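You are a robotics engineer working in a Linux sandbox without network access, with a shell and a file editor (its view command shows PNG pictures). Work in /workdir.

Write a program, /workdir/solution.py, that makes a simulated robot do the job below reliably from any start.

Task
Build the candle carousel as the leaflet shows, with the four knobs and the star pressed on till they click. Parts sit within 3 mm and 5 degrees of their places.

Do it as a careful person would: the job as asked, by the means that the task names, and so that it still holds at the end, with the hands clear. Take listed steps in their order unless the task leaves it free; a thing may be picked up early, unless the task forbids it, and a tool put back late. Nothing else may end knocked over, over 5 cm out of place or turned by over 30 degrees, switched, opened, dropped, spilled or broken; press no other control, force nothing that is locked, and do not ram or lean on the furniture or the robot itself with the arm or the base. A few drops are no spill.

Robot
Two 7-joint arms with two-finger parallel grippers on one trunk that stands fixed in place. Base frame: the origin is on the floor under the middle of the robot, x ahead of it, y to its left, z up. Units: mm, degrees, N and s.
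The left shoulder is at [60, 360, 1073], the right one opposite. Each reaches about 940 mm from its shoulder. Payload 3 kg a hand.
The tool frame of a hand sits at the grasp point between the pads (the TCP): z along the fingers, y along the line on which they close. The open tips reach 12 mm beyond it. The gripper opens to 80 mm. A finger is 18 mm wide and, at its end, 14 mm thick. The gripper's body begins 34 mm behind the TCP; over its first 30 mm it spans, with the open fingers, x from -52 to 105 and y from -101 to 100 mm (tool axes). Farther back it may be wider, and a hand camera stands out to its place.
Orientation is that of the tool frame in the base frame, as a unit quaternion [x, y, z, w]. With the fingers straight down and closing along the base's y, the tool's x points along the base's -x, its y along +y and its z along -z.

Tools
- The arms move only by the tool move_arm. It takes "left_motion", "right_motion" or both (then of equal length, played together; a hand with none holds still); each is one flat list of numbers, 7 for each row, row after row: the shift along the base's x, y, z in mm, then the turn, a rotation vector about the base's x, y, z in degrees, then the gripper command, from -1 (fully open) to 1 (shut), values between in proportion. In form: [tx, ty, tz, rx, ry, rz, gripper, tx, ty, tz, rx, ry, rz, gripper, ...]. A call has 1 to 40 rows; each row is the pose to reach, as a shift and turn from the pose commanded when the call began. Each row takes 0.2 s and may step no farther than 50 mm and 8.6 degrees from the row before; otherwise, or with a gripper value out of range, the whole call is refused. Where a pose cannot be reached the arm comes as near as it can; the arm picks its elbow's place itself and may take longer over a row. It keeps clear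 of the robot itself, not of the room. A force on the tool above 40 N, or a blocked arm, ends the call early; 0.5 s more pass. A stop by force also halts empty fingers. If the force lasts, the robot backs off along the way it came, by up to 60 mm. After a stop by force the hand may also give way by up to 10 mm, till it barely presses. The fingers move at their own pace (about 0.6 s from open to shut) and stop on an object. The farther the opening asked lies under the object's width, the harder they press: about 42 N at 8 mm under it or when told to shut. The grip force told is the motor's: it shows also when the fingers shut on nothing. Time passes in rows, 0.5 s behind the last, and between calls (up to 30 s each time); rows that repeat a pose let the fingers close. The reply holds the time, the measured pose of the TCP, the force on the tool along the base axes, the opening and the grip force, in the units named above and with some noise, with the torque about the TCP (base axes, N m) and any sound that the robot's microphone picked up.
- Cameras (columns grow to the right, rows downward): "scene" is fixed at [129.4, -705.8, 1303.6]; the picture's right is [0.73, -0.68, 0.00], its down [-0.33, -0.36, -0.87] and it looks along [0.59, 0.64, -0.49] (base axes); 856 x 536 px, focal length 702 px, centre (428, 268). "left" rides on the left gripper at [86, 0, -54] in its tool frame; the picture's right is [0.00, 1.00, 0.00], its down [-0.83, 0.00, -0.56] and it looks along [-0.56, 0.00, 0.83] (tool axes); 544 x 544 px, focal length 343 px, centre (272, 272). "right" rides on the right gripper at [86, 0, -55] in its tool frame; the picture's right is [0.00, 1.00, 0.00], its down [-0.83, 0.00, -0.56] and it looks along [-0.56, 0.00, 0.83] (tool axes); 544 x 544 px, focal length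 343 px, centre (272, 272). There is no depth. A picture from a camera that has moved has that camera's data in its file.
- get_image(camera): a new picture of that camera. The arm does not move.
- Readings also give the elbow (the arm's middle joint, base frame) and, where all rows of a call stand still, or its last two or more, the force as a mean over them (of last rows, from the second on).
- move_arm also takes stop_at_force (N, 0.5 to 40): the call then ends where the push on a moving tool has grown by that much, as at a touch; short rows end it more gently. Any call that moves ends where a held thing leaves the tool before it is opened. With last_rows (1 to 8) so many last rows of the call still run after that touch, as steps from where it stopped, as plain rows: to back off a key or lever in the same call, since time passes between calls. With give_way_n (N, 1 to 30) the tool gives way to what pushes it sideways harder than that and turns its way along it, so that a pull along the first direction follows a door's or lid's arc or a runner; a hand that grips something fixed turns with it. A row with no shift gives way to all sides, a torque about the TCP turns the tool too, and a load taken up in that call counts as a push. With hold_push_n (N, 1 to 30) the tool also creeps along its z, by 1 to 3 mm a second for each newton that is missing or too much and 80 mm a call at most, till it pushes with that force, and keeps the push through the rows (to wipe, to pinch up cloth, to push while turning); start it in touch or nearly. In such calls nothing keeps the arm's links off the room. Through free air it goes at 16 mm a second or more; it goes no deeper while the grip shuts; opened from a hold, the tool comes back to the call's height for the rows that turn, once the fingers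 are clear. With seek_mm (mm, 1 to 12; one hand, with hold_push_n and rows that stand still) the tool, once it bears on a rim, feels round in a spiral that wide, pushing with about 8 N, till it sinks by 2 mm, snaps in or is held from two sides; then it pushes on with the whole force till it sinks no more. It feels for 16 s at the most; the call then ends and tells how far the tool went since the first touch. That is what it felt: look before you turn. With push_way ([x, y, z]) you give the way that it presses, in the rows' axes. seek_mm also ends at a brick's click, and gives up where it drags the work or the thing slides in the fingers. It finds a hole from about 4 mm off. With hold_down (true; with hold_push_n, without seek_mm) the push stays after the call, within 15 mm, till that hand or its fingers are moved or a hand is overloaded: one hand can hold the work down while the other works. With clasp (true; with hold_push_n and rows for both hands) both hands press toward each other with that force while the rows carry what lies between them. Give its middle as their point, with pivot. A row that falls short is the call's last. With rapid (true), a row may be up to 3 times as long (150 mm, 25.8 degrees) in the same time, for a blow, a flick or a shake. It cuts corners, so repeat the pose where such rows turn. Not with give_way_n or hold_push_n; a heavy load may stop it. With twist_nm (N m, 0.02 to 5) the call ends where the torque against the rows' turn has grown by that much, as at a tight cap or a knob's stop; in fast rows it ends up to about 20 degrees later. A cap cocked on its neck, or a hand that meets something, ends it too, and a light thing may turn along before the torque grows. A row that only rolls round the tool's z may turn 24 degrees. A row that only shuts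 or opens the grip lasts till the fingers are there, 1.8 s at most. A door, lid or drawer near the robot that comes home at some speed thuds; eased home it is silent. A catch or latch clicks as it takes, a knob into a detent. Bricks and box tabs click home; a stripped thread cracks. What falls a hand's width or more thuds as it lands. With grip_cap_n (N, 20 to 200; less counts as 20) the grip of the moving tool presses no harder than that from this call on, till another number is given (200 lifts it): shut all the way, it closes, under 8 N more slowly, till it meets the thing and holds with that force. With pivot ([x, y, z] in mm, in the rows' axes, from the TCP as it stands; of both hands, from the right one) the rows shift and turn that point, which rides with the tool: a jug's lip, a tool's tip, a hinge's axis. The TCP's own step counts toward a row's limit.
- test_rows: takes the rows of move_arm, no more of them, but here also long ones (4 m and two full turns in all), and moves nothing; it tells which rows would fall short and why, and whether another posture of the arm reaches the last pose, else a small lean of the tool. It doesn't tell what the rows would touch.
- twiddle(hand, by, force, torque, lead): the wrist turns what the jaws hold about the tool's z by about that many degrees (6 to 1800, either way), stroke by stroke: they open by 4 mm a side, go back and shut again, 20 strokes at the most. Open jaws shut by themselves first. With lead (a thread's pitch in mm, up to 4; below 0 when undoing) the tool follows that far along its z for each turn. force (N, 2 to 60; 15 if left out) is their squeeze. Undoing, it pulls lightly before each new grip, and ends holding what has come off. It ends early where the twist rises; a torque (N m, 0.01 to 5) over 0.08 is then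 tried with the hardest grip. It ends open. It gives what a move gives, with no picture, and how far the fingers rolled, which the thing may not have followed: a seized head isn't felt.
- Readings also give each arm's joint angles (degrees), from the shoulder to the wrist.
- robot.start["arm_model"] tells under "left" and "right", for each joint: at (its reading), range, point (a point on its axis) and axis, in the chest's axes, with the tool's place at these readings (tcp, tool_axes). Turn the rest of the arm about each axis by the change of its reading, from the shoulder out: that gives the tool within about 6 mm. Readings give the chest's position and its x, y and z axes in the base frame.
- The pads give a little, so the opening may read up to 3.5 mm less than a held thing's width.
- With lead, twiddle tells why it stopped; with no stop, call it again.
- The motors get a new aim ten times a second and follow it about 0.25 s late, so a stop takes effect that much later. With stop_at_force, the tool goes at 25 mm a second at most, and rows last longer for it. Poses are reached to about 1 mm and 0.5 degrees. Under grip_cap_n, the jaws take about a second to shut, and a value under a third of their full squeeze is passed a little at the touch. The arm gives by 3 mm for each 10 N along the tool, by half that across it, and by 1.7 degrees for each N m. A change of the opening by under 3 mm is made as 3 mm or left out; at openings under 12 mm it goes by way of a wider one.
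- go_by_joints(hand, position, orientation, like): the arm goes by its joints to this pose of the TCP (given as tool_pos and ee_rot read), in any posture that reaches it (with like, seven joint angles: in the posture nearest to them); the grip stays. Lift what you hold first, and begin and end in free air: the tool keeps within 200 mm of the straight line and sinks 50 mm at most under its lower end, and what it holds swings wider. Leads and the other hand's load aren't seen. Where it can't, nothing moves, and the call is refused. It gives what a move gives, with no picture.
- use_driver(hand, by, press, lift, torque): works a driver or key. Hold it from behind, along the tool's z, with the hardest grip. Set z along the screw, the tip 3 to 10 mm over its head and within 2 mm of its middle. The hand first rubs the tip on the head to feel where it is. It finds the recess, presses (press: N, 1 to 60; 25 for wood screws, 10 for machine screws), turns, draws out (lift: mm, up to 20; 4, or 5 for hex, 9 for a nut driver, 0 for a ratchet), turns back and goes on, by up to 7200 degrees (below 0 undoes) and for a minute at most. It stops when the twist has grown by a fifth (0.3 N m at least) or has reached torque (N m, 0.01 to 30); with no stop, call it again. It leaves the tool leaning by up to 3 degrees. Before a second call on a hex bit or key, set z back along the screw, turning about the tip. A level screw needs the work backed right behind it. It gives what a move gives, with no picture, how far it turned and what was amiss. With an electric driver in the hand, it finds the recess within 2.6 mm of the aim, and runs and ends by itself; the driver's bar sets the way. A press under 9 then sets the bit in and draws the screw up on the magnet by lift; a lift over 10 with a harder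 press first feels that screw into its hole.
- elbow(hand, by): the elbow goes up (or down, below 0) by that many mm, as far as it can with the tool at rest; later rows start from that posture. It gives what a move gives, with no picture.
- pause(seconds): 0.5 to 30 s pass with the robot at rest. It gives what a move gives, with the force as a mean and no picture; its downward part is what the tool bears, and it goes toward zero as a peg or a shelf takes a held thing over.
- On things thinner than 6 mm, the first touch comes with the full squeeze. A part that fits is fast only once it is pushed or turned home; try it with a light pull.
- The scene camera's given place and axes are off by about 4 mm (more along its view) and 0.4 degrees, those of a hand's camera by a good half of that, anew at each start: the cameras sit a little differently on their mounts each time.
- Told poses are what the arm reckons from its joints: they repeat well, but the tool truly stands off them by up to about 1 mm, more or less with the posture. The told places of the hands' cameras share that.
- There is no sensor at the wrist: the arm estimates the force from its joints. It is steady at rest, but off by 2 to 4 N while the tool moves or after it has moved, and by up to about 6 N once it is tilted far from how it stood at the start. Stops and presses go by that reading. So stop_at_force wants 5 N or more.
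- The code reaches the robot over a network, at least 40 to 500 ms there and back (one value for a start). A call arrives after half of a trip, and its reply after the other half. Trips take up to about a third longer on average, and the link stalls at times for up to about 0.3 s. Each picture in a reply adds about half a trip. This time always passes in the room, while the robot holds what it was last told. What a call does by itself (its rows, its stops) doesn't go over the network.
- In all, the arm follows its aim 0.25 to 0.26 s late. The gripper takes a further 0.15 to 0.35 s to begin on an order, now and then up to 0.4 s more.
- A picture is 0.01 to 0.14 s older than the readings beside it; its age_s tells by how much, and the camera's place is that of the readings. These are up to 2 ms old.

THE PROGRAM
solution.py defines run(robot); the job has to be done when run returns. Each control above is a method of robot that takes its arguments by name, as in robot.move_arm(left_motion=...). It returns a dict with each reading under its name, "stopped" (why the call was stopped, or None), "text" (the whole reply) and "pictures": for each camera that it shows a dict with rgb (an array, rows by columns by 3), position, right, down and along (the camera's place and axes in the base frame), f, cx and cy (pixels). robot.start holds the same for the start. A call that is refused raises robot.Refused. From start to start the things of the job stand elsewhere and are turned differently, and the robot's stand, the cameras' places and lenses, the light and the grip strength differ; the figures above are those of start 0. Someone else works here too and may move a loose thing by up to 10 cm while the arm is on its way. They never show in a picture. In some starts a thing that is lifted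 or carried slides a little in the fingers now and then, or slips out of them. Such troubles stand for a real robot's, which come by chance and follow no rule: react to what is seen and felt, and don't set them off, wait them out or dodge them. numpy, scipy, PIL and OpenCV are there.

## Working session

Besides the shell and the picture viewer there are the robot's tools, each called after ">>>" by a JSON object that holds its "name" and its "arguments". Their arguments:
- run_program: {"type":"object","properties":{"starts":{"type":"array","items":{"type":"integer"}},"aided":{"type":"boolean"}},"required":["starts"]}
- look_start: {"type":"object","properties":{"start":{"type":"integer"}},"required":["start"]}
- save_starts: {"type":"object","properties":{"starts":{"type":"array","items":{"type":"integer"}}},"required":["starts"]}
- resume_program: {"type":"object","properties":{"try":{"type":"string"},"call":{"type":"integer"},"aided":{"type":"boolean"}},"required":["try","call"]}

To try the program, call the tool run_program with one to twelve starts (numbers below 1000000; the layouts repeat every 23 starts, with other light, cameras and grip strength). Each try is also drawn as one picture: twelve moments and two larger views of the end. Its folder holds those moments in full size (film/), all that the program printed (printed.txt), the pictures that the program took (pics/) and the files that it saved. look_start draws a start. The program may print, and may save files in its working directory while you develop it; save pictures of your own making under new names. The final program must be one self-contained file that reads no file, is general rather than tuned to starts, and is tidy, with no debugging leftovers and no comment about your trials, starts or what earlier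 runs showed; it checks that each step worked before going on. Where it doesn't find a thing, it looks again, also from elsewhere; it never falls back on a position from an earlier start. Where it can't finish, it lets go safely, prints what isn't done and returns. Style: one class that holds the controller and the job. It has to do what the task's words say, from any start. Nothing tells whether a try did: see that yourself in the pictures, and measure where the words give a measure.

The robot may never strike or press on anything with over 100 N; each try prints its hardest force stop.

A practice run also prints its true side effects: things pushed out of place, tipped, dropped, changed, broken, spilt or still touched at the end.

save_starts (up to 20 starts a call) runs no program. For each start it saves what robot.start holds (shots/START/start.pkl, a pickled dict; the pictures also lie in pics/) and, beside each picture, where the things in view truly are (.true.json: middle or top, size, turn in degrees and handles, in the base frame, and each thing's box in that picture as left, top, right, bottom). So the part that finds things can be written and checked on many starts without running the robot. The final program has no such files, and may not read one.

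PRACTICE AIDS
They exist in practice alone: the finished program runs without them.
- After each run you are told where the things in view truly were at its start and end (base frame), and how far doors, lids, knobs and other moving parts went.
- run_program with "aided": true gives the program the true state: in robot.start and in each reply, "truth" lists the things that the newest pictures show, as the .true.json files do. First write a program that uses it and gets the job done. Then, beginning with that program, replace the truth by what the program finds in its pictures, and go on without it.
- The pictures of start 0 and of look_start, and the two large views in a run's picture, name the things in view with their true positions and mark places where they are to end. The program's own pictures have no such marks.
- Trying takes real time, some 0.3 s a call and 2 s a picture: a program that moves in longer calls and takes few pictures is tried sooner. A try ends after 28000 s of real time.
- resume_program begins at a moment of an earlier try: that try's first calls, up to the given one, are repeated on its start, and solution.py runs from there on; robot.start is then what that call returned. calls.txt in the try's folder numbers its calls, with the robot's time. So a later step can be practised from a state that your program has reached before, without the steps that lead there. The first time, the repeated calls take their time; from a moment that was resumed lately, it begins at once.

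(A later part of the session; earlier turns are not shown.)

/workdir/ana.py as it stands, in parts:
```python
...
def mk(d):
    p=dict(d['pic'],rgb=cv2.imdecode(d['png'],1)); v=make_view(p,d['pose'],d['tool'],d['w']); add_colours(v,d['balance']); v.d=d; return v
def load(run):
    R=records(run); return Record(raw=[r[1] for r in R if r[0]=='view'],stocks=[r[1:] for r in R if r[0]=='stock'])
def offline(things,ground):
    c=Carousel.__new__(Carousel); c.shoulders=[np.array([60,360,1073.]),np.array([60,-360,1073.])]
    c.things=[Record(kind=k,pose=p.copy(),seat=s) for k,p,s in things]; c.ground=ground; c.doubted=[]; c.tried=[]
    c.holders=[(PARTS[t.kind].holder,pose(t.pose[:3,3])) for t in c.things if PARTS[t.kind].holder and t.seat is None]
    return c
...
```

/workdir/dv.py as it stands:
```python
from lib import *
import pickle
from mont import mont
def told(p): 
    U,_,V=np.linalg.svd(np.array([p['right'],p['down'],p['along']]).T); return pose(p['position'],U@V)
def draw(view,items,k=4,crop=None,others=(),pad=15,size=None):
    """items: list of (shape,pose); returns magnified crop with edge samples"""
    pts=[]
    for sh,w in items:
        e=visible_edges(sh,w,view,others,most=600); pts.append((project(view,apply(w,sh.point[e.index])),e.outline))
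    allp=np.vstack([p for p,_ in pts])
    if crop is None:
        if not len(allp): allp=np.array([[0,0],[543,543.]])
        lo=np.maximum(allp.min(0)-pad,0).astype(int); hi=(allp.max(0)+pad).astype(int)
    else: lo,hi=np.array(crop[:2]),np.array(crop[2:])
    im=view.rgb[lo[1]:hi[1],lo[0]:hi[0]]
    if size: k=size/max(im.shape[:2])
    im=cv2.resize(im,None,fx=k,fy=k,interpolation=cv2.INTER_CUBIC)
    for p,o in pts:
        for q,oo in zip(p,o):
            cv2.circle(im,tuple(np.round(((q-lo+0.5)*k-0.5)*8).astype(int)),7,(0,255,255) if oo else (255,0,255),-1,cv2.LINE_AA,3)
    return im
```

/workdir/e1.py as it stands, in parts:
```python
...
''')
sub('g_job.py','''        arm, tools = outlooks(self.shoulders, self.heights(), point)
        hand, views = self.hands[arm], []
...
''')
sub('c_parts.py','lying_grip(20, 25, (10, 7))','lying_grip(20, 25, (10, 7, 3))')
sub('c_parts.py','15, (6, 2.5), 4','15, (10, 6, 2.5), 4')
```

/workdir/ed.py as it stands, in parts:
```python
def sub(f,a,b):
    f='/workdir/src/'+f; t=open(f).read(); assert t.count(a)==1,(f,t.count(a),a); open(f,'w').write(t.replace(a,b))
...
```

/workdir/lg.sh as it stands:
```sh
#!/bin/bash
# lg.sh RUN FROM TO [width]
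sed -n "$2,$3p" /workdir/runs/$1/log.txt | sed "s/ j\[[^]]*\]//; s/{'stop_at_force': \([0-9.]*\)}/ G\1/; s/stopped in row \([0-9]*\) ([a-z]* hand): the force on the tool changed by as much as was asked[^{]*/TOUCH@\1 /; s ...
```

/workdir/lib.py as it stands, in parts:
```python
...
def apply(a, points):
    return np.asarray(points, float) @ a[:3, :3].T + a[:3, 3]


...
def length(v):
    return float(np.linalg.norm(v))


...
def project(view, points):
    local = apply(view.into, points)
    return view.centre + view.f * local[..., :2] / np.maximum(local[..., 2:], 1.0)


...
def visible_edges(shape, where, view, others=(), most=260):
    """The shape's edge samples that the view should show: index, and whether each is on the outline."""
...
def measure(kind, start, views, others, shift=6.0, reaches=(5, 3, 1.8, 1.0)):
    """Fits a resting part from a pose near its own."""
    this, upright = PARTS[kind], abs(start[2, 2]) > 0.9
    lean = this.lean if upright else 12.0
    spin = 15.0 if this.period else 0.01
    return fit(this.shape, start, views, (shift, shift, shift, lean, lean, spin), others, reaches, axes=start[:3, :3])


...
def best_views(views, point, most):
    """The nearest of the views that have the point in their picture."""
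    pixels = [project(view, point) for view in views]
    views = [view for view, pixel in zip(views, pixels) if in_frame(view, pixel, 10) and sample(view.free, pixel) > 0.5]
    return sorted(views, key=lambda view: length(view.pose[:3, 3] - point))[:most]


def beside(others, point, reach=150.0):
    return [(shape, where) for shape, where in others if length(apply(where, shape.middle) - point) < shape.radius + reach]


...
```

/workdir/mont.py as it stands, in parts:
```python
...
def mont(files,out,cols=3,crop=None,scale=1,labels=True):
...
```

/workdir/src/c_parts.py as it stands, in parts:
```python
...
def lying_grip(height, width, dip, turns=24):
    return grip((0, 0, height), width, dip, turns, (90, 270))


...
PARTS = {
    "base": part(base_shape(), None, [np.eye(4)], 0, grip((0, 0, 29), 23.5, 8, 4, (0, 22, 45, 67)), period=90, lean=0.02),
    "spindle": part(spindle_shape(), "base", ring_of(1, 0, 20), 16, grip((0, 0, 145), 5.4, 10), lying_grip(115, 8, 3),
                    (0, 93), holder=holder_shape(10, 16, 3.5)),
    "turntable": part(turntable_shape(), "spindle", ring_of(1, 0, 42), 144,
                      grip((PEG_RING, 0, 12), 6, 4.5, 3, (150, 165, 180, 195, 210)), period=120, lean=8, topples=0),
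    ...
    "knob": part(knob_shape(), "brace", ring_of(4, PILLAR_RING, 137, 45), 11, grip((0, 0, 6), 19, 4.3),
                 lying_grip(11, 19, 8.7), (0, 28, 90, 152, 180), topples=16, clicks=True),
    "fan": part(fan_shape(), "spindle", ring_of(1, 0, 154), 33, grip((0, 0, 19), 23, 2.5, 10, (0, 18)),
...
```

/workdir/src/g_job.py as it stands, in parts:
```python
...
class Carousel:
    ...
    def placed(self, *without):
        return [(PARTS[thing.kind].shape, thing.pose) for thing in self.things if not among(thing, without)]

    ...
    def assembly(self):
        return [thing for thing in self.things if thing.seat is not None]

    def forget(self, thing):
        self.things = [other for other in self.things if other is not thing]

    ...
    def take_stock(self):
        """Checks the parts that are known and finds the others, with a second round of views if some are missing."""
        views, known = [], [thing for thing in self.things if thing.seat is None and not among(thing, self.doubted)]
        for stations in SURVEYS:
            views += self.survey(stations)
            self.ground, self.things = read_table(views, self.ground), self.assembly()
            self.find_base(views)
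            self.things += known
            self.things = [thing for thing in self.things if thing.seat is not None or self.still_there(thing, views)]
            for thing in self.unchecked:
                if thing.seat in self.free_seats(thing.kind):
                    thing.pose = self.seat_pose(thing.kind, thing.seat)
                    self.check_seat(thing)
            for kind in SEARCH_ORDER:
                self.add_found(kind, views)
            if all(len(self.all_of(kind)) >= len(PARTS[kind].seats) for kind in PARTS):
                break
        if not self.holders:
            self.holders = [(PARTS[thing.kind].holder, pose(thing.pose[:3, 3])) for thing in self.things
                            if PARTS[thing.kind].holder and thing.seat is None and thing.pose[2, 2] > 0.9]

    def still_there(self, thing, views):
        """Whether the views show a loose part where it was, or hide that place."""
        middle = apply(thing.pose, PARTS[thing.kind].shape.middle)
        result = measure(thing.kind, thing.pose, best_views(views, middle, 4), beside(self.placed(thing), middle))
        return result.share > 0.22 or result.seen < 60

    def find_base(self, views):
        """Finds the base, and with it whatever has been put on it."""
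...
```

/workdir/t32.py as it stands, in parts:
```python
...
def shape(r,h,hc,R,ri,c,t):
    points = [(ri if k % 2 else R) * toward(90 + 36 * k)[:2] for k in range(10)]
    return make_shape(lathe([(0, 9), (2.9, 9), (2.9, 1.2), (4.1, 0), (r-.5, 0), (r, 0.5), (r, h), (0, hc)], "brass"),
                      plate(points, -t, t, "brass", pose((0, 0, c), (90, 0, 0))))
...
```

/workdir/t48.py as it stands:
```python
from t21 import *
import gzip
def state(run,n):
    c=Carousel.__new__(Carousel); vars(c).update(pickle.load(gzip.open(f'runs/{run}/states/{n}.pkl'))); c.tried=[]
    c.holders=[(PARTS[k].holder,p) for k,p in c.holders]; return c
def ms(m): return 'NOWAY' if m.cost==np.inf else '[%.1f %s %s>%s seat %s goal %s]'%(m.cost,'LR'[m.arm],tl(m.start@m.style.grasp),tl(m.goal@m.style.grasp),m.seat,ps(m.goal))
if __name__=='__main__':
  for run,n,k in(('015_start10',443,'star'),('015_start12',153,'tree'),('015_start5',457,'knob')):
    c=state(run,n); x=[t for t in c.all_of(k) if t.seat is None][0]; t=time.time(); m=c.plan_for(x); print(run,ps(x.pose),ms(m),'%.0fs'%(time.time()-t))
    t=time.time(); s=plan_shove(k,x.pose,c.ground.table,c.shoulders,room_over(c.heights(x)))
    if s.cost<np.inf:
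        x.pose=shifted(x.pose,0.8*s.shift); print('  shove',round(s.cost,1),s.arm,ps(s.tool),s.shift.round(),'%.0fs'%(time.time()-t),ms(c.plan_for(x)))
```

```bash
cd /workdir && cat > e2.py <<'E'
from ed import *
sub('c_parts.py','lying_grip(11, 19, 8.7)','lying_grip(11, 19, (8.3, 4.5))')
sub('g_job.py','''            self.things += known
            self.things = [thing for thing in self.things if thing.seat is not None or self.still_there(thing, views)]
''','''            self.things += known
            hosts = ["base"] + [PARTS[thing.kind].host for thing in self.assembly()]
            for thing in [thing for thing in self.things if thing.seat is None or thing.kind not in hosts]:
                if not self.still_there(thing, views):
                    self.forget(thing)
                    self.unchecked += [thing] * (thing.seat is not None)
''')
sub('g_job.py','"""Whether the views show a loose part where it was, or hide that place."""','"""Whether the views show a part where it was, or hide that place."""')
E
python e2.py && python build.py && python t48.py && cat > t50.py <<'E'
from ana import *
for run in ('015_start5','015_start10','015_start12','015_start19','014_start0','014_start13'):
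    D=load(run); groups=[];last=-9
    for d in D.raw:
        if d['stack'] and d['stack'][-1]=='take_stock':
            if d['i']!=last+1: groups.append([])
            groups[-1].append(d); last=d['i']
    for g in groups[1:3]:
        g=g[:12]; views=[mk(d) for d in g]; c=offline(g[0]['things'],D.stocks[0][1]); c.things=c.assembly(); c.find_base(views); out=''
        for t in c.assembly()[1:]:
            middle=apply(t.pose,PARTS[t.kind].shape.middle); r=measure(t.kind,t.pose,best_views(views,middle,4),beside(c.placed(t),middle))
            out+=' %s %.2f/%d(%.0f)'%(t.kind[:2],r.share,r.seen,length(apply(r.pose,PARTS[t.kind].shape.middle)-middle))
        print(run,out)
E
python t50.py
```

```text
015_start10 (763.0 314.2 759.5 | t100.6 az-110 yaw-18.7) [9.3 L -10/70>-12/-33 seat None goal (726.4 319.7 761.6 | t101.0 az150 yaw-120.0)] 1s
  shove -4.5 0 (788.7 296.2 764.5 | t180.0 az-15 yaw165.0) [-35.   9.   0.] 1s [9.3 L 0/70>7/-31 seat None goal (726.4 319.7 761.6 | t101.0 az150 yaw-120.0)]
015_start12 (727.6 147.5 751.9 | t87.6 az157 yaw-113.0) [5.5 L 18/-23>-69/87 seat 0 goal (631.7 53.9 786.2 | t0.8 az-122 yaw-1.8)] 1s
  shove -3.4 0 (673.0 190.8 764.8 | t180.0 az-45 yaw135.0) [ 25. -25.   0.] 0s [5.7 L 18/-23>-69/87 seat 0 goal (631.7 53.9 786.2 | t0.8 az-122 yaw-1.8)]
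015_start5 (678.3 -166.5 757.6 | t87.7 az175 yaw-94.9) [5.8 L 30/-4>-58/-120 seat 3 goal (591.3 11.0 876.1 | t0.1 az14 yaw150.4)] 1s
  shove -3.4 1 (696.1 -181.7 774.5 | t180.0 az60 yaw-120.0) [-31.  18.   0.] 0s [4.1 L 34/-4>-54/-90 seat 3 goal (591.3 11.0 876.1 | t0.1 az14 yaw-179.6)]
015_start5  sp 0.42/760(2) tu 0.55/1322(2) tr 0.46/721(3) tr 0.39/534(2) tr 0.57/611(1) ca 0.68/236(1) ca 0.70/341(3) ca 0.69/328(1) ca 0.64/181(1) pi 0.37/654(1) pi 0.46/772(1) pi 0.55/801(2) pi 0.52/708(1) br 0.57/4357(1) kn 0.46/453(3) kn 0.52/448(2) kn 0.58/125(7)
015_start5  sp 0.42/752(3) tu 0.56/1324(2) tr 0.47/722(4) tr 0.40/547(1) tr 0.57/608(1) ca 0.68/234(1) ca 0.67/336(3) ca 0.69/331(1) ca 0.63/178(1) pi 0.41/666(1) pi 0.46/774(2) pi 0.55/808(2) pi 0.52/707(1) br 0.57/4286(1) kn 0.45/461(4) kn 0.52/448(2) kn 0.57/125(7)
015_start10  sp 0.69/131(2) tu 0.46/844(1) tr 0.40/585(1) tr 0.42/373(2) tr 0.49/647(2) ca 0.62/83(3) ca 0.73/265(3) ca 0.57/261(3) ca 0.75/278(3) pi 0.57/634(3) pi 0.46/375(3) pi 0.64/557(2) pi 0.56/509(1) br 0.43/995(1) kn 0.46/29(1) kn 0.36/96(3) kn 0.79/134(1) kn 0.66/154(3) fa 0.67/6835(1)
015_start10  sp 0.74/128(2) tu 0.50/833(1) tr 0.42/592(1) tr 0.39/368(2) tr 0.50/633(2) ca 0.60/79(4) ca 0.72/265(3) ca 0.61/269(3) ca 0.73/277(2) pi 0.51/685(3) pi 0.48/372(3) pi 0.60/558(3) pi 0.51/505(3) br 0.42/1029(2) kn 0.45/30(1) kn 0.38/138(2) kn 0.75/136(1) kn 0.61/157(1) fa 0.68/6870(2)
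015_start12  sp 0.49/1154(1) tu 0.57/2201(3) tr 0.47/1213(3) tr 0.57/612(3)
015_start12  sp 0.50/1153(1) tu 0.59/2195(3) tr 0.47/1208(2) tr 0.55/614(4)
015_start19  sp 0.61/889(1) tu 0.53/1714(2) tr 0.54/1322(1) tr 0.46/1228(1) tr 0.57/828(2) ca 0.60/270(1) ca 0.58/384(0) ca 0.69/380(1) ca 0.69/325(1) pi 0.04/1514(4) pi 0.51/1729(1) pi 0.47/889(4)
015_start19  sp 0.58/897(2) tu 0.52/1722(2) tr 0.53/1321(2) tr 0.45/1205(1) tr 0.56/834(2) ca 0.60/292(1) ca 0.59/386(0) ca 0.68/385(2) ca 0.69/325(2) pi 0.04/1649(2) pi 0.51/1729(2) pi 0.48/888(4)
014_start0  sp 0.70/970(3) tu 0.64/1829(3) tr 0.60/1248(2) tr 0.53/936(2) tr 0.51/1048(2) ca 0.63/267(3) ca 0.72/373(2) ca 0.63/345(2) ca 0.73/306(2) pi 0.59/1521(2) pi 0.58/1414(1) pi 0.62/1888(1) pi 0.61/1588(1)
014_start13  sp 0.64/1089(2) tu 0.60/2359(3) tr 0.52/1059(6)
014_start13  sp 0.70/646(1) tu 0.59/2093(3) tr 0.62/1196(7)
```

```bash
cd /workdir && echo 7 > maxh.txt
```

```text
(no output)
```

>>> {"name": "run_program", "arguments": {"starts": [25,27,34,36,37,39,40,45]}}

```text
start 25: the program ran to its end; ended at 1279 s after 491 calls; force stops 0; side effects: none; picture: runs/021_start25/film.png
truly, at the start (base frame, mm): carousel base middle [713.0, 48.0, 758.0], turned -95.0 degrees; steel spindle middle [825.0, 235.0, 833.0], turned -90.0 degrees; white turntable middle [583.0, 438.0, 763.0], turned -49.0 degrees; fir tree middle [679.0, 218.0, 775.0], turned 125.0 degrees; fir tree middle [617.0, 201.0, 775.0], turned 109.0 degrees; fir tree middle [660.0, 331.0, 775.0], turned 149.0 degrees; turned pillar middle [855.0, -110.0, 814.0], turned -90.0 degrees; turned pillar middle [855.0, -165.0, 814.0], turned -90.0 degrees; turned pillar middle [795.0, -110.0, 814.0], turned -90.0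 degrees; turned pillar middle [795.0, -165.0, 814.0], turned -90.0 degrees; red cross brace middle [905.0, -305.0, 754.0], turned -138.0 degrees; little red candle middle [700.0, -120.0, 778.0], turned -90.0 degrees; little red candle middle [700.0, -186.0, 778.0], turned -90.0 degrees; little red candle middle [700.0, -252.0, 778.0], turned -90.0 degrees; little red candle middle [700.0, -318.0, 778.0], turned -90.0 degrees; fan wheel middle [818.0, 429.0, 759.0], turned -125.0 degrees
truly, at the end (base frame, mm): carousel base middle [639.0, 29.0, 758.0], turned -104.0 degrees; steel spindle middle [639.0, 29.0, 843.0], turned -115.0 degrees; white turntable middle [639.0, 29.0, 795.0], turned -158.0 degrees; fir tree middle [672.0, 24.0, 815.0], turned 11.0 degrees; fir tree middle [619.0, 2.0, 815.0], turned 124.0 degrees; fir tree middle [627.0, 59.0, 815.0], turned 77.0 degrees; turned pillar middle [579.0, -7.0, 824.0], turned -92.0 degrees; turned pillar middle [675.0, -31.0, 824.0], turned -54.0 degrees; turned pillar middle [603.0, 89.0, 824.0], turned -119.0 degrees; turned pillar middle [700.0, 65.0, 824.0], turned -28.0 degrees; red cross brace middle [640.0, 29.0, 877.0], turned -149.0 degrees; little red candle middle [659.0, 107.0, 791.0], turned -74.0 degrees; little red candle middle [561.0, 49.0, 791.0], turned -73.0 degrees; little red candle middle [718.0, 9.0, 791.0], turned -74.0 degrees; fan wheel middle [639.0, 29.0, 905.0], turned 178.0 degrees; pillar knob middle [675.0, -31.0, 888.0], turned -100.0 degrees
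Hitch: the base is not where it was
The carousel is built.

start 27: the program ran to its end; ended at 2107 s after 717 calls; force stops 0; side effects: none; picture: runs/021_start27/film.png
truly, at the start (base frame, mm): carousel base middle [788.0, 60.0, 758.0], turned -99.0 degrees; steel spindle middle [882.0, 249.0, 833.0], turned -87.0 degrees; white turntable middle [631.0, 464.0, 763.0], turned 47.0 degrees; fir tree middle [749.0, 231.0, 775.0], turned 23.0 degrees; fir tree middle [652.0, 286.0, 775.0], turned 170.0 degrees; fir tree middle [766.0, 280.0, 775.0], turned 170.0 degrees; turned pillar middle [885.0, -110.0, 814.0], turned -90.0 degrees; turned pillar middle [885.0, -165.0, 814.0], turned -90.0 degrees; turned pillar middle [825.0, -110.0, 814.0], turned -90.0 degrees; turned pillar middle [825.0, -165.0, 814.0], turned -90.0 degrees; red cross brace middle [910.0, -319.0, 756.0], turned 26.0 degrees; little red candle middle [730.0, -120.0, 778.0], turned -90.0 degrees; little red candle middle [730.0, -186.0, 778.0], turned -90.0 degrees; little red candle middle [730.0, -252.0, 778.0], turned -90.0 degrees; little red candle middle [730.0, -318.0, 778.0], turned -90.0 degrees; fan wheel middle [826.0, 399.0, 767.0], turned -87.0 degrees
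truly, at the end (base frame, mm): carousel base middle [709.0, 65.0, 758.0], turned -104.0 degrees; steel spindle middle [709.0, 65.0, 843.0], turned -134.0 degrees; white turntable middle [709.0, 65.0, 795.0], turned 136.0 degrees; fir tree middle [719.0, 34.0, 815.0], turned -78.0 degrees; turned pillar middle [745.0, 5.0, 824.0], turned -27.0 degrees; turned pillar middle [673.0, 125.0, 824.0], turned -57.0 degrees; turned pillar middle [649.0, 29.0, 824.0], turned -160.0 degrees; red cross brace middle [709.0, 65.0, 877.0], turned 31.0 degrees; little red candle middle [689.0, -13.0, 791.0], turned -74.0 degrees; little red candle middle [630.0, 85.0, 791.0], turned -59.0 degrees; little red candle middle [787.0, 46.0, 791.0], turned -74.0 degrees; fan wheel middle [709.0, 65.0, 905.0], turned -161.0 degrees; pillar knob middle [673.0, 125.0, 888.0], turned -104.0 degrees; brass star middle [616.0, 383.0, 746.0], turned -179.0 degrees
Hitch: the pillar is not in its seat
Hitch: a pillar cannot be found
Hitch: the knob does not go on
Not done: star

start 34: the program ran to its end; ended at 1645 s after 672 calls; force stops 0; side effects: none; picture: runs/021_start34/film.png
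truly, at the start (base frame, mm): carousel base middle [748.0, -5.0, 758.0], turned -87.0 degrees; steel spindle middle [826.0, 192.0, 833.0], turned -89.0 degrees; white turntable middle [606.0, 377.0, 769.0], turned -25.0 degrees; fir tree middle [600.0, 267.0, 775.0], turned 150.0 degrees; fir tree middle [653.0, 275.0, 775.0], turned 166.0 degrees; fir tree middle [767.0, 118.0, 755.0], turned 1.0 degrees; turned pillar middle [869.0, -174.0, 814.0], turned -92.0 degrees; turned pillar middle [867.0, -229.0, 814.0], turned -92.0 degrees; turned pillar middle [809.0, -172.0, 814.0], turned -92.0 degrees; turned pillar middle [807.0, -227.0, 814.0], turned -92.0 degrees; red cross brace middle [870.0, -372.0, 759.0], turned 88.0 degrees; little red candle middle [714.0, -179.0, 778.0], turned -92.0 degrees; little red candle middle [712.0, -245.0, 778.0], turned -92.0 degrees; little red candle middle [709.0, -311.0, 778.0], turned -92.0 degrees; little red candle middle [707.0, -377.0, 778.0], turned -92.0 degrees; fan wheel middle [798.0, 439.0, 759.0], turned 144.0 degrees
truly, at the end (base frame, mm): carousel base middle [643.0, -2.0, 758.0], turned -98.0 degrees; steel spindle middle [644.0, -2.0, 843.0], turned -93.0 degrees; white turntable middle [644.0, -3.0, 795.0], turned 18.0 degrees; fir tree middle [654.0, -34.0, 815.0], turned -166.0 degrees; fir tree middle [666.0, 22.0, 815.0], turned 68.0 degrees; fir tree middle [613.0, 5.0, 815.0], turned 126.0 degrees; turned pillar middle [587.0, -45.0, 824.0], turned -84.0 degrees; turned pillar middle [601.0, 54.0, 824.0], turned -100.0 degrees; turned pillar middle [685.0, -58.0, 824.0], turned -57.0 degrees; turned pillar middle [700.0, 40.0, 824.0], turned -25.0 degrees; red cross brace middle [643.0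, -2.0, 877.0], turned 127.0 degrees; little red candle middle [632.0, -83.0, 791.0], turned -70.0 degrees; little red candle middle [563.0, 9.0, 791.0], turned -68.0 degrees; little red candle middle [724.0, -13.0, 791.0], turned -70.0 degrees; little red candle middle [655.0, 78.0, 791.0], turned -55.0 degrees; fan wheel middle [644.0, -3.0, 905.0], turned 77.0 degrees
Hitch: the base is not where it was
Hitch: the spindle is not where it was
Hitch: there is no way to take the star
Hitch: there is no way to take the star
Hitch: there is no way to take the star
Hitch: there is no way to take the star
Hitch: there is no way to take the star
Hitch: there is no way to take the star
                          ^^^^^^^^^^^^^^^^^^^^^^^^^^^^^^^^^^
KeyError: 'too many hitches'

start 36: the program ran to its end; ended at 2183 s after 954 calls; force stops 0; side effects: none; picture: runs/021_start36/film.png
truly, at the start (base frame, mm): carousel base middle [760.0, 7.0, 758.0], turned -90.0 degrees; steel spindle middle [804.0, 187.0, 833.0], turned -101.0 degrees; white turntable middle [642.0, 442.0, 768.0], turned 109.0 degrees; fir tree middle [643.0, 258.0, 775.0], turned 79.0 degrees; fir tree middle [590.0, 288.0, 775.0], turned 180.0 degrees; fir tree middle [744.0, 228.0, 775.0], turned 54.0 degrees; turned pillar middle [845.0, -145.0, 814.0], turned -90.0 degrees; turned pillar middle [844.0, -200.0, 814.0], turned -90.0 degrees; turned pillar middle [785.0, -145.0, 814.0], turned -90.0 degrees; turned pillar middle [784.0, -200.0, 814.0], turned -90.0 degrees; red cross brace middle [872.0, -315.0, 758.0], turned -87.0 degrees; little red candle middle [690.0, -155.0, 778.0], turned -90.0 degrees; little red candle middle [689.0, -221.0, 778.0], turned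 -90.0 degrees; little red candle middle [689.0, -287.0, 778.0], turned -90.0 degrees; little red candle middle [689.0, -353.0, 778.0], turned -90.0 degrees; fan wheel middle [859.0, 345.0, 759.0], turned 155.0 degrees
truly, at the end (base frame, mm): carousel base middle [645.0, 6.0, 758.0], turned -89.0 degrees; steel spindle middle [645.0, 6.0, 843.0], turned -142.0 degrees; white turntable middle [645.0, 5.0, 795.0], turned 112.0 degrees; fir tree middle [676.0, 18.0, 815.0], turned -14.0 degrees; fir tree middle [641.0, -27.0, 815.0], turned -175.0 degrees; fir tree middle [619.0, 25.0, 815.0], turned 16.0 degrees; turned pillar middle [596.0, -45.0, 824.0], turned -73.0 degrees; turned pillar middle [595.0, 54.0, 824.0], turned -13.0 degrees; turned pillar middle [695.0, -43.0, 824.0], turned -14.0 degrees; turned pillar middle [694.0, 56.0, 824.0], turned -30.0 degrees; red cross brace middle [645.0, 5.0, 877.0], turned -44.0 degrees; little red candle middle [643.0, 86.0, 791.0], turned -58.0 degrees; little red candle middle [564.0, 4.0, 791.0], turned -73.0 degrees; little red candle middle [726.0, 7.0, 791.0], turned -59.0 degrees; little red candle middle [646.0, -75.0, 791.0], turned -30.0 degrees; fan wheel middle [645.0, 6.0, 905.0], turned 67.0 degrees
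Hitch: the star is not in its seat
Hitch: a star cannot be found
Hitch: a star cannot be found
Hitch: a star cannot be found
Hitch: a star cannot be found
Hitch: a tree cannot be found
Hitch: a tree cannot be found
Hitch: a tree cannot be found
                          ^^^^^^^^^^^^^^^^^^^^^^^^^^^^^^^^^^
KeyError: 'too many hitches'

start 37: the program ran to its end; ended at 1710 s after 677 calls; force stops 0; side effects: none; picture: runs/021_start37/film.png
truly, at the start (base frame, mm): carousel base middle [765.0, -49.0, 758.0], turned -91.0 degrees; steel spindle middle [882.0, 121.0, 833.0], turned -90.0 degrees; white turntable middle [660.0, 364.0, 762.0], turned 178.0 degrees; fir tree middle [822.0, 115.0, 775.0], turned -57.0 degrees; fir tree middle [675.0, 208.0, 775.0], turned -62.0 degrees; fir tree middle [645.0, 147.0, 775.0], turned -40.0 degrees; turned pillar middle [885.0, -210.0, 814.0], turned -90.0 degrees; turned pillar middle [885.0, -265.0, 814.0], turned -90.0 degrees; turned pillar middle [825.0, -210.0, 814.0], turned -90.0 degrees; turned pillar middle [825.0, -265.0, 814.0], turned -90.0 degrees; red cross brace middle [902.0, -415.0, 758.0], turned -111.0 degrees; little red candle middle [730.0, -220.0, 778.0], turned -90.0 degrees; little red candle middle [730.0, -286.0, 778.0], turned -90.0 degrees; little red candle middle [730.0, -352.0, 778.0], turned -90.0 degrees; little red candle middle [730.0, -418.0, 778.0], turned -90.0 degrees; fan wheel middle [842.0, 290.0, 767.0], turned -160.0 degrees
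truly, at the end (base frame, mm): carousel base middle [686.0, -48.0, 758.0], turned -91.0 degrees; steel spindle middle [686.0, -48.0, 843.0], turned -97.0 degrees; white turntable middle [687.0, -48.0, 795.0], turned 135.0 degrees; fir tree middle [655.0, -40.0, 815.0], turned -30.0 degrees; fir tree middle [695.0, -80.0, 815.0], turned 3.0 degrees; fir tree middle [710.0, -24.0, 815.0], turned -142.0 degrees; turned pillar middle [636.0, -97.0, 824.0], turned -80.0 degrees; turned pillar middle [637.0, 2.0, 824.0], turned -37.0 degrees; turned pillar middle [735.0, -99.0, 824.0], turned 4.0 degrees; turned pillar middle [736.0, 0.0, 824.0], turned 10.0 degrees; red cross brace middle [686.0, -48.0, 877.0], turned -46.0 degrees; little red candle middle [604.0, -47.0, 791.0], turned -73.0 degrees; little red candle middle [768.0, -49.0, 791.0], turned -166.0 degrees; little red candle middle [684.0, -129.0, 791.0], turned -47.0 degrees; little red candle middle [687.0, 33.0, 791.0], turned -46.0 degrees; fan wheel middle [686.0, -48.0, 905.0], turned 123.0 degrees
Hitch: the knob does not go on
Hitch: the knob does not go on
Hitch: the knob has turned in the hand
The carousel is built.

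start 39: the program ran to its end; ended at 1529 s after 589 calls; force stops 0; side effects: none; picture: runs/021_start39/film.png
truly, at the start (base frame, mm): carousel base middle [767.0, 30.0, 758.0], turned -90.0 degrees; steel spindle middle [835.0, 207.0, 833.0], turned -90.0 degrees; white turntable middle [647.0, 398.0, 769.0], turned -90.0 degrees; fir tree middle [773.0, 175.0, 775.0], turned 146.0 degrees; fir tree middle [598.0, 182.0, 775.0], turned 136.0 degrees; fir tree middle [656.0, 211.0, 775.0], turned 44.0 degrees; turned pillar middle [847.0, -171.0, 814.0], turned -92.0 degrees; turned pillar middle [845.0, -226.0, 814.0], turned -92.0 degrees; turned pillar middle [787.0, -169.0, 814.0], turned -92.0 degrees; turned pillar middle [785.0, -224.0, 814.0], turned -92.0 degrees; red cross brace middle [795.0, -342.0, 764.0], turned -47.0 degrees; little red candle middle [691.0, -176.0, 778.0], turned -92.0 degrees; little red candle middle [689.0, -242.0, 778.0], turned -92.0 degrees; little red candle middle [687.0, -308.0, 778.0], turned -92.0 degrees; little red candle middle [684.0, -374.0, 778.0], turned -92.0 degrees; fan wheel middle [849.0, 362.0, 759.0], turned -9.0 degrees
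truly, at the end (base frame, mm): carousel base middle [641.0, 29.0, 758.0], turned -88.0 degrees; steel spindle middle [641.0, 29.0, 843.0], turned -122.0 degrees; white turntable middle [641.0, 29.0, 795.0], turned 178.0 degrees; fir tree middle [642.0, 62.0, 815.0], turned 65.0 degrees; fir tree middle [669.0, 11.0, 815.0], turned -124.0 degrees; fir tree middle [612.0, 13.0, 815.0], turned 75.0 degrees; turned pillar middle [593.0, -22.0, 824.0], turned -73.0 degrees; turned pillar middle [590.0, 77.0, 824.0], turned -90.0 degrees; turned pillar middle [693.0, -19.0, 824.0], turned -11.0 degrees; turned pillar middle [689.0, 80.0, 824.0], turned -16.0 degrees; red cross brace middle [641.0, 29.0, 877.0], turned -43.0 degrees; little red candle middle [639.0, 110.0, 791.0], turned -60.0 degrees; little red candle middle [643.0, -52.0, 791.0], turned -55.0 degrees; little red candle middle [561.0, 25.0, 795.0], turned 179.0 degrees; little red candle middle [722.0, 32.0, 791.0], turned -121.0 degrees; fan wheel middle [641.0, 29.0, 905.0], turned -88.0 degrees
Hitch: the candle is not in its seat
Hitch: the star slipped out of the hand
The carousel is built.

start 40: the program ran to its end; ended at 673 s after 276 calls; force stops 0; side effects: none; picture: runs/021_start40/film.png
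truly, at the start (base frame, mm): carousel base middle [722.0, 3.0, 758.0], turned -89.0 degrees; steel spindle middle [805.0, 171.0, 833.0], turned -97.0 degrees; white turntable middle [625.0, 394.0, 769.0], turned 18.0 degrees; fir tree middle [581.0, 306.0, 775.0], turned 15.0 degrees; fir tree middle [682.0, 291.0, 775.0], turned -9.0 degrees; fir tree middle [705.0, 120.0, 756.0], turned 142.0 degrees; turned pillar middle [841.0, -161.0, 814.0], turned -91.0 degrees; turned pillar middle [841.0, -216.0, 814.0], turned -91.0 degrees; turned pillar middle [781.0, -160.0, 814.0], turned -91.0 degrees; turned pillar middle [781.0, -215.0, 814.0], turned -91.0 degrees; red cross brace middle [794.0, -332.0, 764.0], turned -46.0 degrees; little red candle middle [686.0, -169.0, 778.0], turned -91.0 degrees; little red candle middle [685.0, -235.0, 778.0], turned -91.0 degrees; little red candle middle [685.0, -301.0, 778.0], turned -91.0 degrees; little red candle middle [684.0, -367.0, 778.0], turned -91.0 degrees; fan wheel middle [834.0, 352.0, 759.0], turned 59.0 degrees
truly, at the end (base frame, mm): carousel base middle [722.0, 3.0, 758.0], turned -89.0 degrees; steel spindle middle [805.0, 171.0, 833.0], turned -97.0 degrees; white turntable middle [625.0, 394.0, 769.0], turned 18.0 degrees; fir tree middle [581.0, 306.0, 775.0], turned 15.0 degrees; fir tree middle [682.0, 291.0, 775.0], turned -9.0 degrees; fir tree middle [617.0, -147.0, 775.0], turned 129.0 degrees; turned pillar middle [841.0, -161.0, 814.0], turned -91.0 degrees; turned pillar middle [841.0, -216.0, 814.0], turned -91.0 degrees; turned pillar middle [781.0, -160.0, 814.0], turned -91.0 degrees; turned pillar middle [781.0, -215.0, 814.0], turned -91.0 degrees; red cross brace middle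 [794.0, -332.0, 764.0], turned -46.0 degrees; little red candle middle [686.0, -169.0, 778.0], turned -91.0 degrees; little red candle middle [685.0, -235.0, 778.0], turned -91.0 degrees; little red candle middle [685.0, -301.0, 778.0], turned -91.0 degrees; little red candle middle [684.0, -367.0, 778.0], turned -91.0 degrees; fan wheel middle [834.0, 352.0, 759.0], turned 59.0 degrees
Hitch: there is no way to take the knob
Hitch: there is no way to take the knob
Hitch: there is no way to take the knob
Hitch: there is no way to take the knob
Hitch: there is no way to take the knob
Hitch: there is no way to take the knob
Hitch: there is no way to take the knob
Hitch: there is no way to take the knob
                          ^^^^^^^^^^^^^^^^^^^^^^^^^^^^^^^^^^
KeyError: 'too many hitches'

start 45: the program ran to its end; ended at 2302 s after 899 calls; force stops 0; side effects: none; picture: runs/021_start45/film.png
truly, at the start (base frame, mm): carousel base middle [732.0, 118.0, 758.0], turned -88.0 degrees; steel spindle middle [814.0, 275.0, 833.0], turned -90.0 degrees; white turntable middle [583.0, 427.0, 765.0], turned -127.0 degrees; fir tree middle [820.0, 374.0, 775.0], turned -62.0 degrees; fir tree middle [657.0, 539.0, 767.0], turned 164.0 degrees; fir tree middle [902.0, 260.0, 753.0], turned -69.0 degrees; turned pillar middle [861.0, -62.0, 814.0], turned -93.0 degrees; turned pillar middle [858.0, -117.0, 814.0], turned -93.0 degrees; turned pillar middle [801.0, -59.0, 814.0], turned -93.0 degrees; turned pillar middle [798.0, -114.0, 814.0], turned -93.0 degrees; red cross brace middle [806.0, -231.0, 764.0], turned -48.0 degrees; little red candle middle [706.0, -63.0, 778.0], turned -93.0 degrees; little red candle middle [702.0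, -129.0, 778.0], turned -93.0 degrees; little red candle middle [698.0, -195.0, 778.0], turned -93.0 degrees; little red candle middle [694.0, -261.0, 778.0], turned -93.0 degrees; fan wheel middle [788.0, 524.0, 758.0], turned -92.0 degrees
truly, at the end (base frame, mm): carousel base middle [640.0, 118.0, 758.0], turned -88.0 degrees; steel spindle middle [641.0, 118.0, 843.0], turned -144.0 degrees; white turntable middle [641.0, 118.0, 795.0], turned 4.0 degrees; fir tree middle [611.0, 133.0, 815.0], turned -103.0 degrees; fir tree middle [668.0, 137.0, 815.0], turned 4.0 degrees; fir tree middle [643.0, 86.0, 815.0], turned 33.0 degrees; turned pillar middle [593.0, 67.0, 824.0], turned -76.0 degrees; turned pillar middle [589.0, 166.0, 824.0], turned -81.0 degrees; turned pillar middle [688.0, 169.0, 824.0], turned -91.0 degrees; turned pillar middle [692.0, 70.0, 824.0], turned -26.0 degrees; red cross brace middle [640.0, 118.0, 877.0], turned 47.0 degrees; little red candle middle [724.0, 120.0, 794.0], turned -75.0 degrees; little red candle middle [639.0, 197.0, 794.0], turned -122.0 degrees; little red candle middle [643.0, 37.0, 791.0], turned -61.0 degrees; little red candle middle [560.0, 115.0, 791.0], turned -47.0 degrees; fan wheel middle [641.0, 118.0, 905.0], turned -167.0 degrees
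Hitch: the brace slipped out of the hand
Hitch: the brace cannot be got at
Hitch: the brace cannot be got at
Hitch: the star is not in its seat
Hitch: a star cannot be found
Hitch: a star cannot be found
Hitch: a star cannot be found
Hitch: a star cannot be found
                          ^^^^^^^^^^^^^^^^^^^^^^^^^^^^^^^^^^
KeyError: 'too many hitches'
```

```bash
cd /workdir
for s in 27 34 36 45 39; do echo "== $s"; grep -n "> pick star\|> set_down\|!! [^a]\|> shove\|press_on_top" runs/021_start$s/log.txt | sed 's/ yaw[-0-9.]*)/)/g' | cut -c1-215 | tail -14; done
```

```text
== 27
1262:!! insert: RuntimeError('the knob does not go on')
1263:!! seat_part: RuntimeError('the knob does not go on')
1266: > set_down right (644.3 -371.2 749.5 | t85.0 az-91)  [2107]
1383:   > press_on_top knob(647.1 30.0 877.0 | t0.0 az168) 1.6633072358491745  [2248]
1451: > shove star(628.6 311.6 748.4 | t93.6 az99)  [2349]
1467: > shove star(628.0 287.7 749.9 | t100.4 az99)  [2368]
1483: > shove star(626.3 279.4 750.0 | t100.8 az106)  [2387]
1500: > shove star(626.6 276.3 749.9 | t100.7 az109)  [2410]
1516: > shove star(623.0 303.5 749.8 | t100.4 az91)  [2431]
1533: > shove star(622.9 302.1 750.0 | t100.9 az93)  [2453]
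1549: > shove star(620.1 331.5 749.9 | t100.4 az90)  [2473]
1568: > shove star(617.8 317.7 749.9 | t100.4 az89)  [2499]
1585: > shove star(617.4 342.6 749.8 | t99.7 az91)  [2523]
1602: > shove star(616.7 333.6 749.9 | t100.3 az90)  [2547]
== 34
1081:   > press_on_top knob(685.2 -58.7 877.0 | t0.0 az0) 1.7932808174141428  [1403]
1192:   > press_on_top knob(587.2 -44.5 877.0 | t0.0 az0) 1.1408966567038306  [1562]
1261: > shove star(858.7 143.8 751.4 | t103.9 az17)  [1651]
1262:!! shove: RuntimeError('there is no way to take the star')
1312: > shove star(859.4 143.3 750.8 | t103.2 az17)  [1707]
1313:!! shove: RuntimeError('there is no way to take the star')
1363: > shove star(859.1 143.3 750.9 | t103.2 az17)  [1763]
1364:!! shove: RuntimeError('there is no way to take the star')
1416: > shove star(859.6 143.1 750.8 | t102.8 az18)  [1820]
1417:!! shove: RuntimeError('there is no way to take the star')
1471: > shove star(858.8 143.5 750.4 | t102.2 az19)  [1882]
1472:!! shove: RuntimeError('there is no way to take the star')
1524: > shove star(859.4 143.4 750.8 | t103.1 az16)  [1946]
1525:!! shove: RuntimeError('there is no way to take the star')
== 36
1122: > pick star(679.5 301.7 758.1 | t101.2 az-46) move[9.6 arm0 seatNone open45 pick(699.6 280.9 761.9 | t180.0 az-78) put(640.8 295.4 765.4 | t172.4 az-118)]  [1321]
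1129: > set_down left (615.1 308.8 761.6 | t101.0 az-30)  [1332]
1151: > pick star(620.8 314.4 758.0 | t100.9 az-31) move[3.6 arm0 seat0 open45 pick(645.7 299.5 765.5 | t135.0 az149) put(642.1 18.4 943.5 | t124.1 az-80)]  [1350]
1199:!! seat_part: RuntimeError('the star is not in its seat')
1233:  > press_on_top tree(641.2 -27.4 787.4 | t0.3 az-153) 5.038763860653489  [1481]
1541:  > press_on_top tree(641.0 -27.4 787.4 | t1.2 az-112) 5.180877726675476  [1945]
1689:  > press_on_top tree(641.0 -27.4 787.2 | t1.9 az-103) 5.244163600656179  [2188]
== 45
307: > set_down left (624.4 313.5 761.3 | t92.0 az150)  [526]
500:   > press_on_top candle(636.8 199.5 761.0 | t0.0 az0) 3.2615087137363616  [761]
858:!! insert: RuntimeError('the brace slipped out of the hand')
859:!! seat_part: RuntimeError('the brace slipped out of the hand')
927:!! pick: RuntimeError('the brace cannot be got at')
991:!! pick: RuntimeError('the brace cannot be got at')
1371: > shove star(737.0 380.0 758.0 | t100.7 az23)  [1739]
1388: > pick star(760.8 360.4 758.1 | t101.1 az33) move[13.5 arm0 seatNone open38 pick(785.0 376.2 764.4 | t162.0 az33) put(627.4 361.1 768.0 | t161.2 az-15)]  [1767]
1395: > set_down left (598.4 360.0 761.6 | t101.0 az-0)  [1780]
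1417: > pick star(601.6 360.8 758.2 | t101.4 az-1) move[4.3 arm0 seat0 open45 pick(630.6 360.1 765.4 | t135.0 az179) put(633.6 130.2 943.4 | t123.6 az-64)]  [1801]
1463:!! seat_part: RuntimeError('the star is not in its seat')
1600:  > press_on_top tree(667.3 136.9 785.9 | t0.4 az88) 6.535689014717377  [2171]
1693:  > press_on_top tree(667.2 136.9 785.7 | t0.4 az97) 3.2847468828423416  [2316]
1785:  > press_on_top tree(667.3 137.2 785.7 | t0.3 az119) 6.730645024791443  [2457]
== 39
413:!! seat_part: RuntimeError('the candle is not in its seat')
654: > set_down left (621.5 337.5 758.2 | t90.0 az-30)  [915]
722:   > press_on_top candle(559.0 27.9 761.0 | t0.0 az0) 4.737803914638107  [1008]
1115:   > press_on_top knob(692.5 -18.2 877.0 | t0.0 az0) 0.3884333866576526  [1465]
1176:   > press_on_top knob(590.2 77.8 877.0 | t0.0 az0) 1.9828937084553218  [1576]
1303: > pick star(850.0 226.8 757.8 | t99.4 az92) move[8.2 arm0 seat0 open45 pick(849.0 255.9 765.9 | t150.0 az-88) put(642.2 42.4 943.9 | t110.6 az-95)]  [1760]
1313:!! insert: RuntimeError('the star slipped out of the hand')
1314:!! seat_part: RuntimeError('the star slipped out of the hand')
1374: > pick star(784.3 206.0 758.0 | t100.8 az73) move[10.2 arm0 seat0 open38 pick(792.9 233.7 765.6 | t135.0 az-107) put(642.5 42.5 946.1 | t124.2 az-96)]  [1848]
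1413:   > press_on_top star(641.2 29.7 919.0 | t0.0 az9) -4.024152622189604  [1890]
```

```bash
cd /workdir && ./lg.sh 021_start36 1151 1200 200 | grep -v "follow_base"; 
```

```text
 > pick star(620.8 314.4 758.0 | t100.9 az-31 yaw60.8) [1350]
  #439 1069s l n15 d(9.9 2.1 -36.4) -> [645.5, 300.1, 785.4] F[3.2, 1.0, -0.5] w44.9  
    view 124 (645.8 300.0 785.0 | t135.2 az149 yaw149.0)
  #441 1073s l n12 d(-0.0 -1.0 -23.9) G6 -> [645.7, 299.3, 762.9] F[2.4, 3.1, 4.1] w44.9  
  #442 1074s l n3 d(0.0 0.0 0.0) -> [645.8, 298.8, 762.9] F[1.6, -0.3, 3.5] w28.9  
     fit pick 0.41/608 (620.7 314.0 758.0 | t100.8 az-31 yaw60.6) d[-0.1 -0.3 -0.1]
  #443 1076s l n6 d(0.0 0.0 22.0) -> [645.1, 298.7, 783.4] F[2.3, 0.7, -1.7] w28.9  
 > seat_part left [1361]
  > insert left [1361]
  #444 1081s l n20 d(-2.3 -253.0 197.5) -> [643.8, 46.3, 981.2] F[2.8, -1.6, -2.0] w28.9  
  #445 1082s l n5 d(-1.3 -30.4 1.8) -> [641.6, 16.3, 982.7] F[1.0, -2.1, -1.2] w28.9  
  #446 1083s l n1 d(0.0 0.0 0.0){'hand': 'left', 'by': 300} -> [642.0, 15.0, 982.8] F[1.6, -0.6, -0.2] w28.9  {'left hand out of reach, approached as far as the arm can': 'row 1'}
  #447 1084s l n1 d(0.5 0.9 0.2) G7.0 -> [642.5, 16.7, 982.6] F[0.8, -0.6, -1.2] w28.9  
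    view 125 (642.3 17.3 982.5 | t124.2 az-80 yaw100.4)
     fit measure_held 0.51/710 (644.7 5.5 954.9 | t1.1 az-97 yaw1.9) d[ 1.7 -7.6  1.4]
   < measure_held True
     fit measure_seat 0.45/3473 (644.3 8.5 893.7 | t0.4 az177 yaw-72.5) d[-0.1  2.7 -0.3]
   < measure_seat (644.1 8.5 916.2 | t0.4 az177 yaw-89.0)
  #449 1087s l n5 d(-0.8 3.7 -20.6) G7.0 -> [641.2, 19.9, 962.6] F[1.2, -2.6, -1.5] w28.9  
  #450 1090s l n19 d(0.5 0.5 -22.6) G7.0 -> [641.8, 20.4, 953.5] F[3.3, -1.7, -0.9] w28.9 TOUCH@10 
  #451 1096s l n2 d(0.0 0.0 0.0){'hold_push_n': 12, 'push_way': [0, 0, -1], 'seek_mm': 4} -> [641.7, 32.7, 924.7] F[4.0, 0.4, 0.7] w28.8 it sank and bears again, or is held from two sides; the command
   > push left  [1404]
  #452 1098s l n3 d(0.0 0.0 0.0) -> [641.8, 31.8, 924.4] F[1.3, 0.9, 1.5] w44.9  
  < let_go (644.8 19.6 897.5 | t3.0 az126 yaw1.1)
  #453 1100s l n5 d(0.0 0.0 45.0) -> [642.0, 32.1, 969.2] F[1.4, 1.0, -1.4] w44.9  
    view 126 (641.7 32.5 968.7 | t121.9 az-79 yaw98.5)
  > check_seat star(644.4 5.8 916.5 | t0.0 az0 yaw1.1) .  [1413]
   > stands_at star(644.4 5.8 916.5 | t0.0 az0 yaw1.1) .  [1413]
     fit stands_at 0.09/461 (645.8 7.1 917.1 | t0.9 az-124 yaw93.1) d[1.4 1.3 0.6]
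  #455 1106s l n24 d(-192.0 417.9 80.8) -> [449.4, 449.6, 1050.1] F[1.9, 0.2, -2.5] w44.9  
  #456 1108s l n1 d(0.0 0.0 0.0){'hand': 'left', 'position': [450.0, 450.0, 1050.0], 'orientation': [0, 1, 0, 0], 'like': [0, -25, 0, 147, 0, 58, 0]} -> [450.5, 450.3, 1049.9] F[2.2, -0.9, -1.8] w44.9
  #457 1113s r n22 d(193.9 455.4 -44.9) -> [644.2, 5.1, 1005.3] F[-1.5, -1.3, 0.1] w79.8  
    view 127 (644.2 5.3 1005.1 | t179.8 az-163 yaw-165.2)
  #459 1117s r n16 d(0.2 0.7 0.2) -> [644.2, 6.2, 1005.5] F[0.2, -1.3, 0.3] w79.8  
    view 128 (644.2 6.3 1005.3 | t179.7 az98 yaw-89.8)
   > stands_at star(644.4 5.8 916.5 | t0.0 az0 yaw1.1) .  [1425]
     fit stands_at 0.13/684 (645.8 8.6 914.9 | t3.1 az-136 yaw81.3) d[ 1.5  2.8 -1.6]
  < check_seat False
!! seat_part: RuntimeError('the star is not in its seat')
!! advance: RuntimeError('the star is not in its seat')
```

```bash
cd /workdir && ./lg.sh 021_start45 1417 1450 200 | grep -v "follow_base"; cat > t51.py <<'E'
from ana import *
def fitted(d,items):
    v=mk(d); im=cv2.resize(v.rgb,None,fx=2,fy=2,interpolation=cv2.INTER_CUBIC)
    for i,(sh,w) in enumerate(items):
        e=visible_edges(sh,w,v,items[:i]+items[i+1:],most=200)
        for q in project(v,apply(w,sh.point[e.index])): im[int(round(2*q[1]+.5)),int(round(2*q[0]+.5))]=(0,255,255)
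    return im
def crop(d,point,half=110,items=None,scale=2):
    v=mk(d); 
    if items is None:
        items=[(PARTS[k].shape,p) for k,p,s in d['things']]+([(PARTS[d['held'][0]].shape,d['tool']@d['held'][1])] if d['held'] else [])
    im=cv2.copyMakeBorder(fitted(d,items),400,400,400,400,cv2.BORDER_CONSTANT); x,y=(2*project(v,np.array(point,float))).astype(int)+400
    return cv2.resize(im[y-2*half:y+2*half,x-2*half:x+2*half],(440,440),interpolation=cv2.INTER_AREA if half>110 else cv2.INTER_CUBIC)
if __name__=='__main__':
    a=sys.argv[1:]; ims=[]
    for run,i,x,y,z,h in zip(*[iter(a)]*6): ims.append(crop(load('021_start'+run if len(run)<4 else run).raw[int(i)],(float(x),float(y),float(z)),int(h)))
    mont(ims,'v/m.png',3 if len(ims)!=4 else 2,scale=1)
E
python t51.py 36 124 635 306 756 110 36 125 644 6 950 110
```

```text
 > pick star(601.6 360.8 758.2 | t101.4 az-1 yaw87.3) [1801]
  #602 1574s l n19 d(8.9 1.1 -37.1) -> [630.9, 359.8, 785.6] F[-1.4, 0.5, -0.8] w45.1  
    view 181 (630.9 360.0 785.3 | t135.1 az178 yaw178.2)
  #604 1577s l n12 d(-0.4 0.0 -24.2) G6 -> [630.8, 359.9, 762.8] F[-2.7, 1.4, 2.5] w45.1  
  #605 1579s l n3 d(0.0 0.0 0.0) -> [630.6, 360.2, 762.7] F[-3.1, 1.2, 2.9] w28.7  
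     fit pick 0.37/585 (601.7 360.5 758.1 | t101.4 az-1 yaw87.3) d[ 0.1 -0.3 -0. ]
  #606 1581s l n6 d(0.0 0.0 22.0) -> [630.2, 360.1, 783.3] F[-1.6, 2.4, -1.1] w28.7  
 > seat_part left [1813]
  > insert left [1813]
  #607 1586s l n21 d(3.8 -197.4 197.6) -> [634.0, 163.2, 980.7] F[-1.1, -1.6, -1.8] w28.7  
  #608 1588s l n6 d(0.7 -35.4 2.3) -> [634.3, 127.4, 982.9] F[1.4, 0.1, -2.2] w28.7  
  #609 1590s l n1 d(0.0 0.0 0.0){'hand': 'left', 'by': 300} -> [634.3, 127.1, 982.9] F[1.8, -0.2, -1.7] w28.7  {'left hand out of reach, approached as far as the arm can': 'row 1'}
  #610 1590s l n1 d(0.4 0.7 0.1) G7.0 -> [635.0, 127.9, 982.8] F[1.6, -0.1, -1.7] w28.7  
    view 182 (634.8 128.4 982.1 | t123.5 az-65 yaw114.9)
     fit measure_held 0.45/677 (639.9 117.2 955.2 | t0.5 az-44 yaw33.1) d[ 3.1 -7.4  2. ]
   < measure_held True
     fit measure_seat 0.47/3691 (639.0 120.5 893.4 | t0.4 az-99 yaw-57.4) d[-0.1  1.8 -0.6]
   < measure_seat (639.0 120.3 915.9 | t0.4 az-99 yaw-87.9)
  #612 1594s l n5 d(-1.3 3.6 -21.4) G7.0 -> [633.4, 131.7, 961.8] F[1.9, 1.3, -1.3] w28.7  
  #613 1597s l n19 d(0.3 -0.2 -22.4) G7.0 -> [634.6, 131.0, 953.1] F[1.0, 1.7, -1.6] w28.7 TOUCH@12 
  #614 1606s l n2 d(0.0 0.0 0.0){'hold_push_n': 12, 'push_way': [0, 0, -1], 'seek_mm': 4} -> [630.1, 143.4, 923.8] F[-0.3, 1.4, -0.5] w28.7 it sank and bears again, or is held from two sides; the comm
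   > push left  [1867]
  #615 1608s l n3 d(0.0 0.0 0.0) -> [630.3, 143.1, 924.1] F[-0.2, 0.9, -0.1] w44.1  
  < let_go (636.8 130.0 897.7 | t5.4 az128 yaw33.2)
  #616 1609s l n5 d(0.0 0.0 45.0) -> [630.0, 142.7, 968.7] F[0.8, 2.6, -2.2] w44.4  
    view 183 (629.7 143.0 968.1 | t120.2 az-64 yaw112.2)
```

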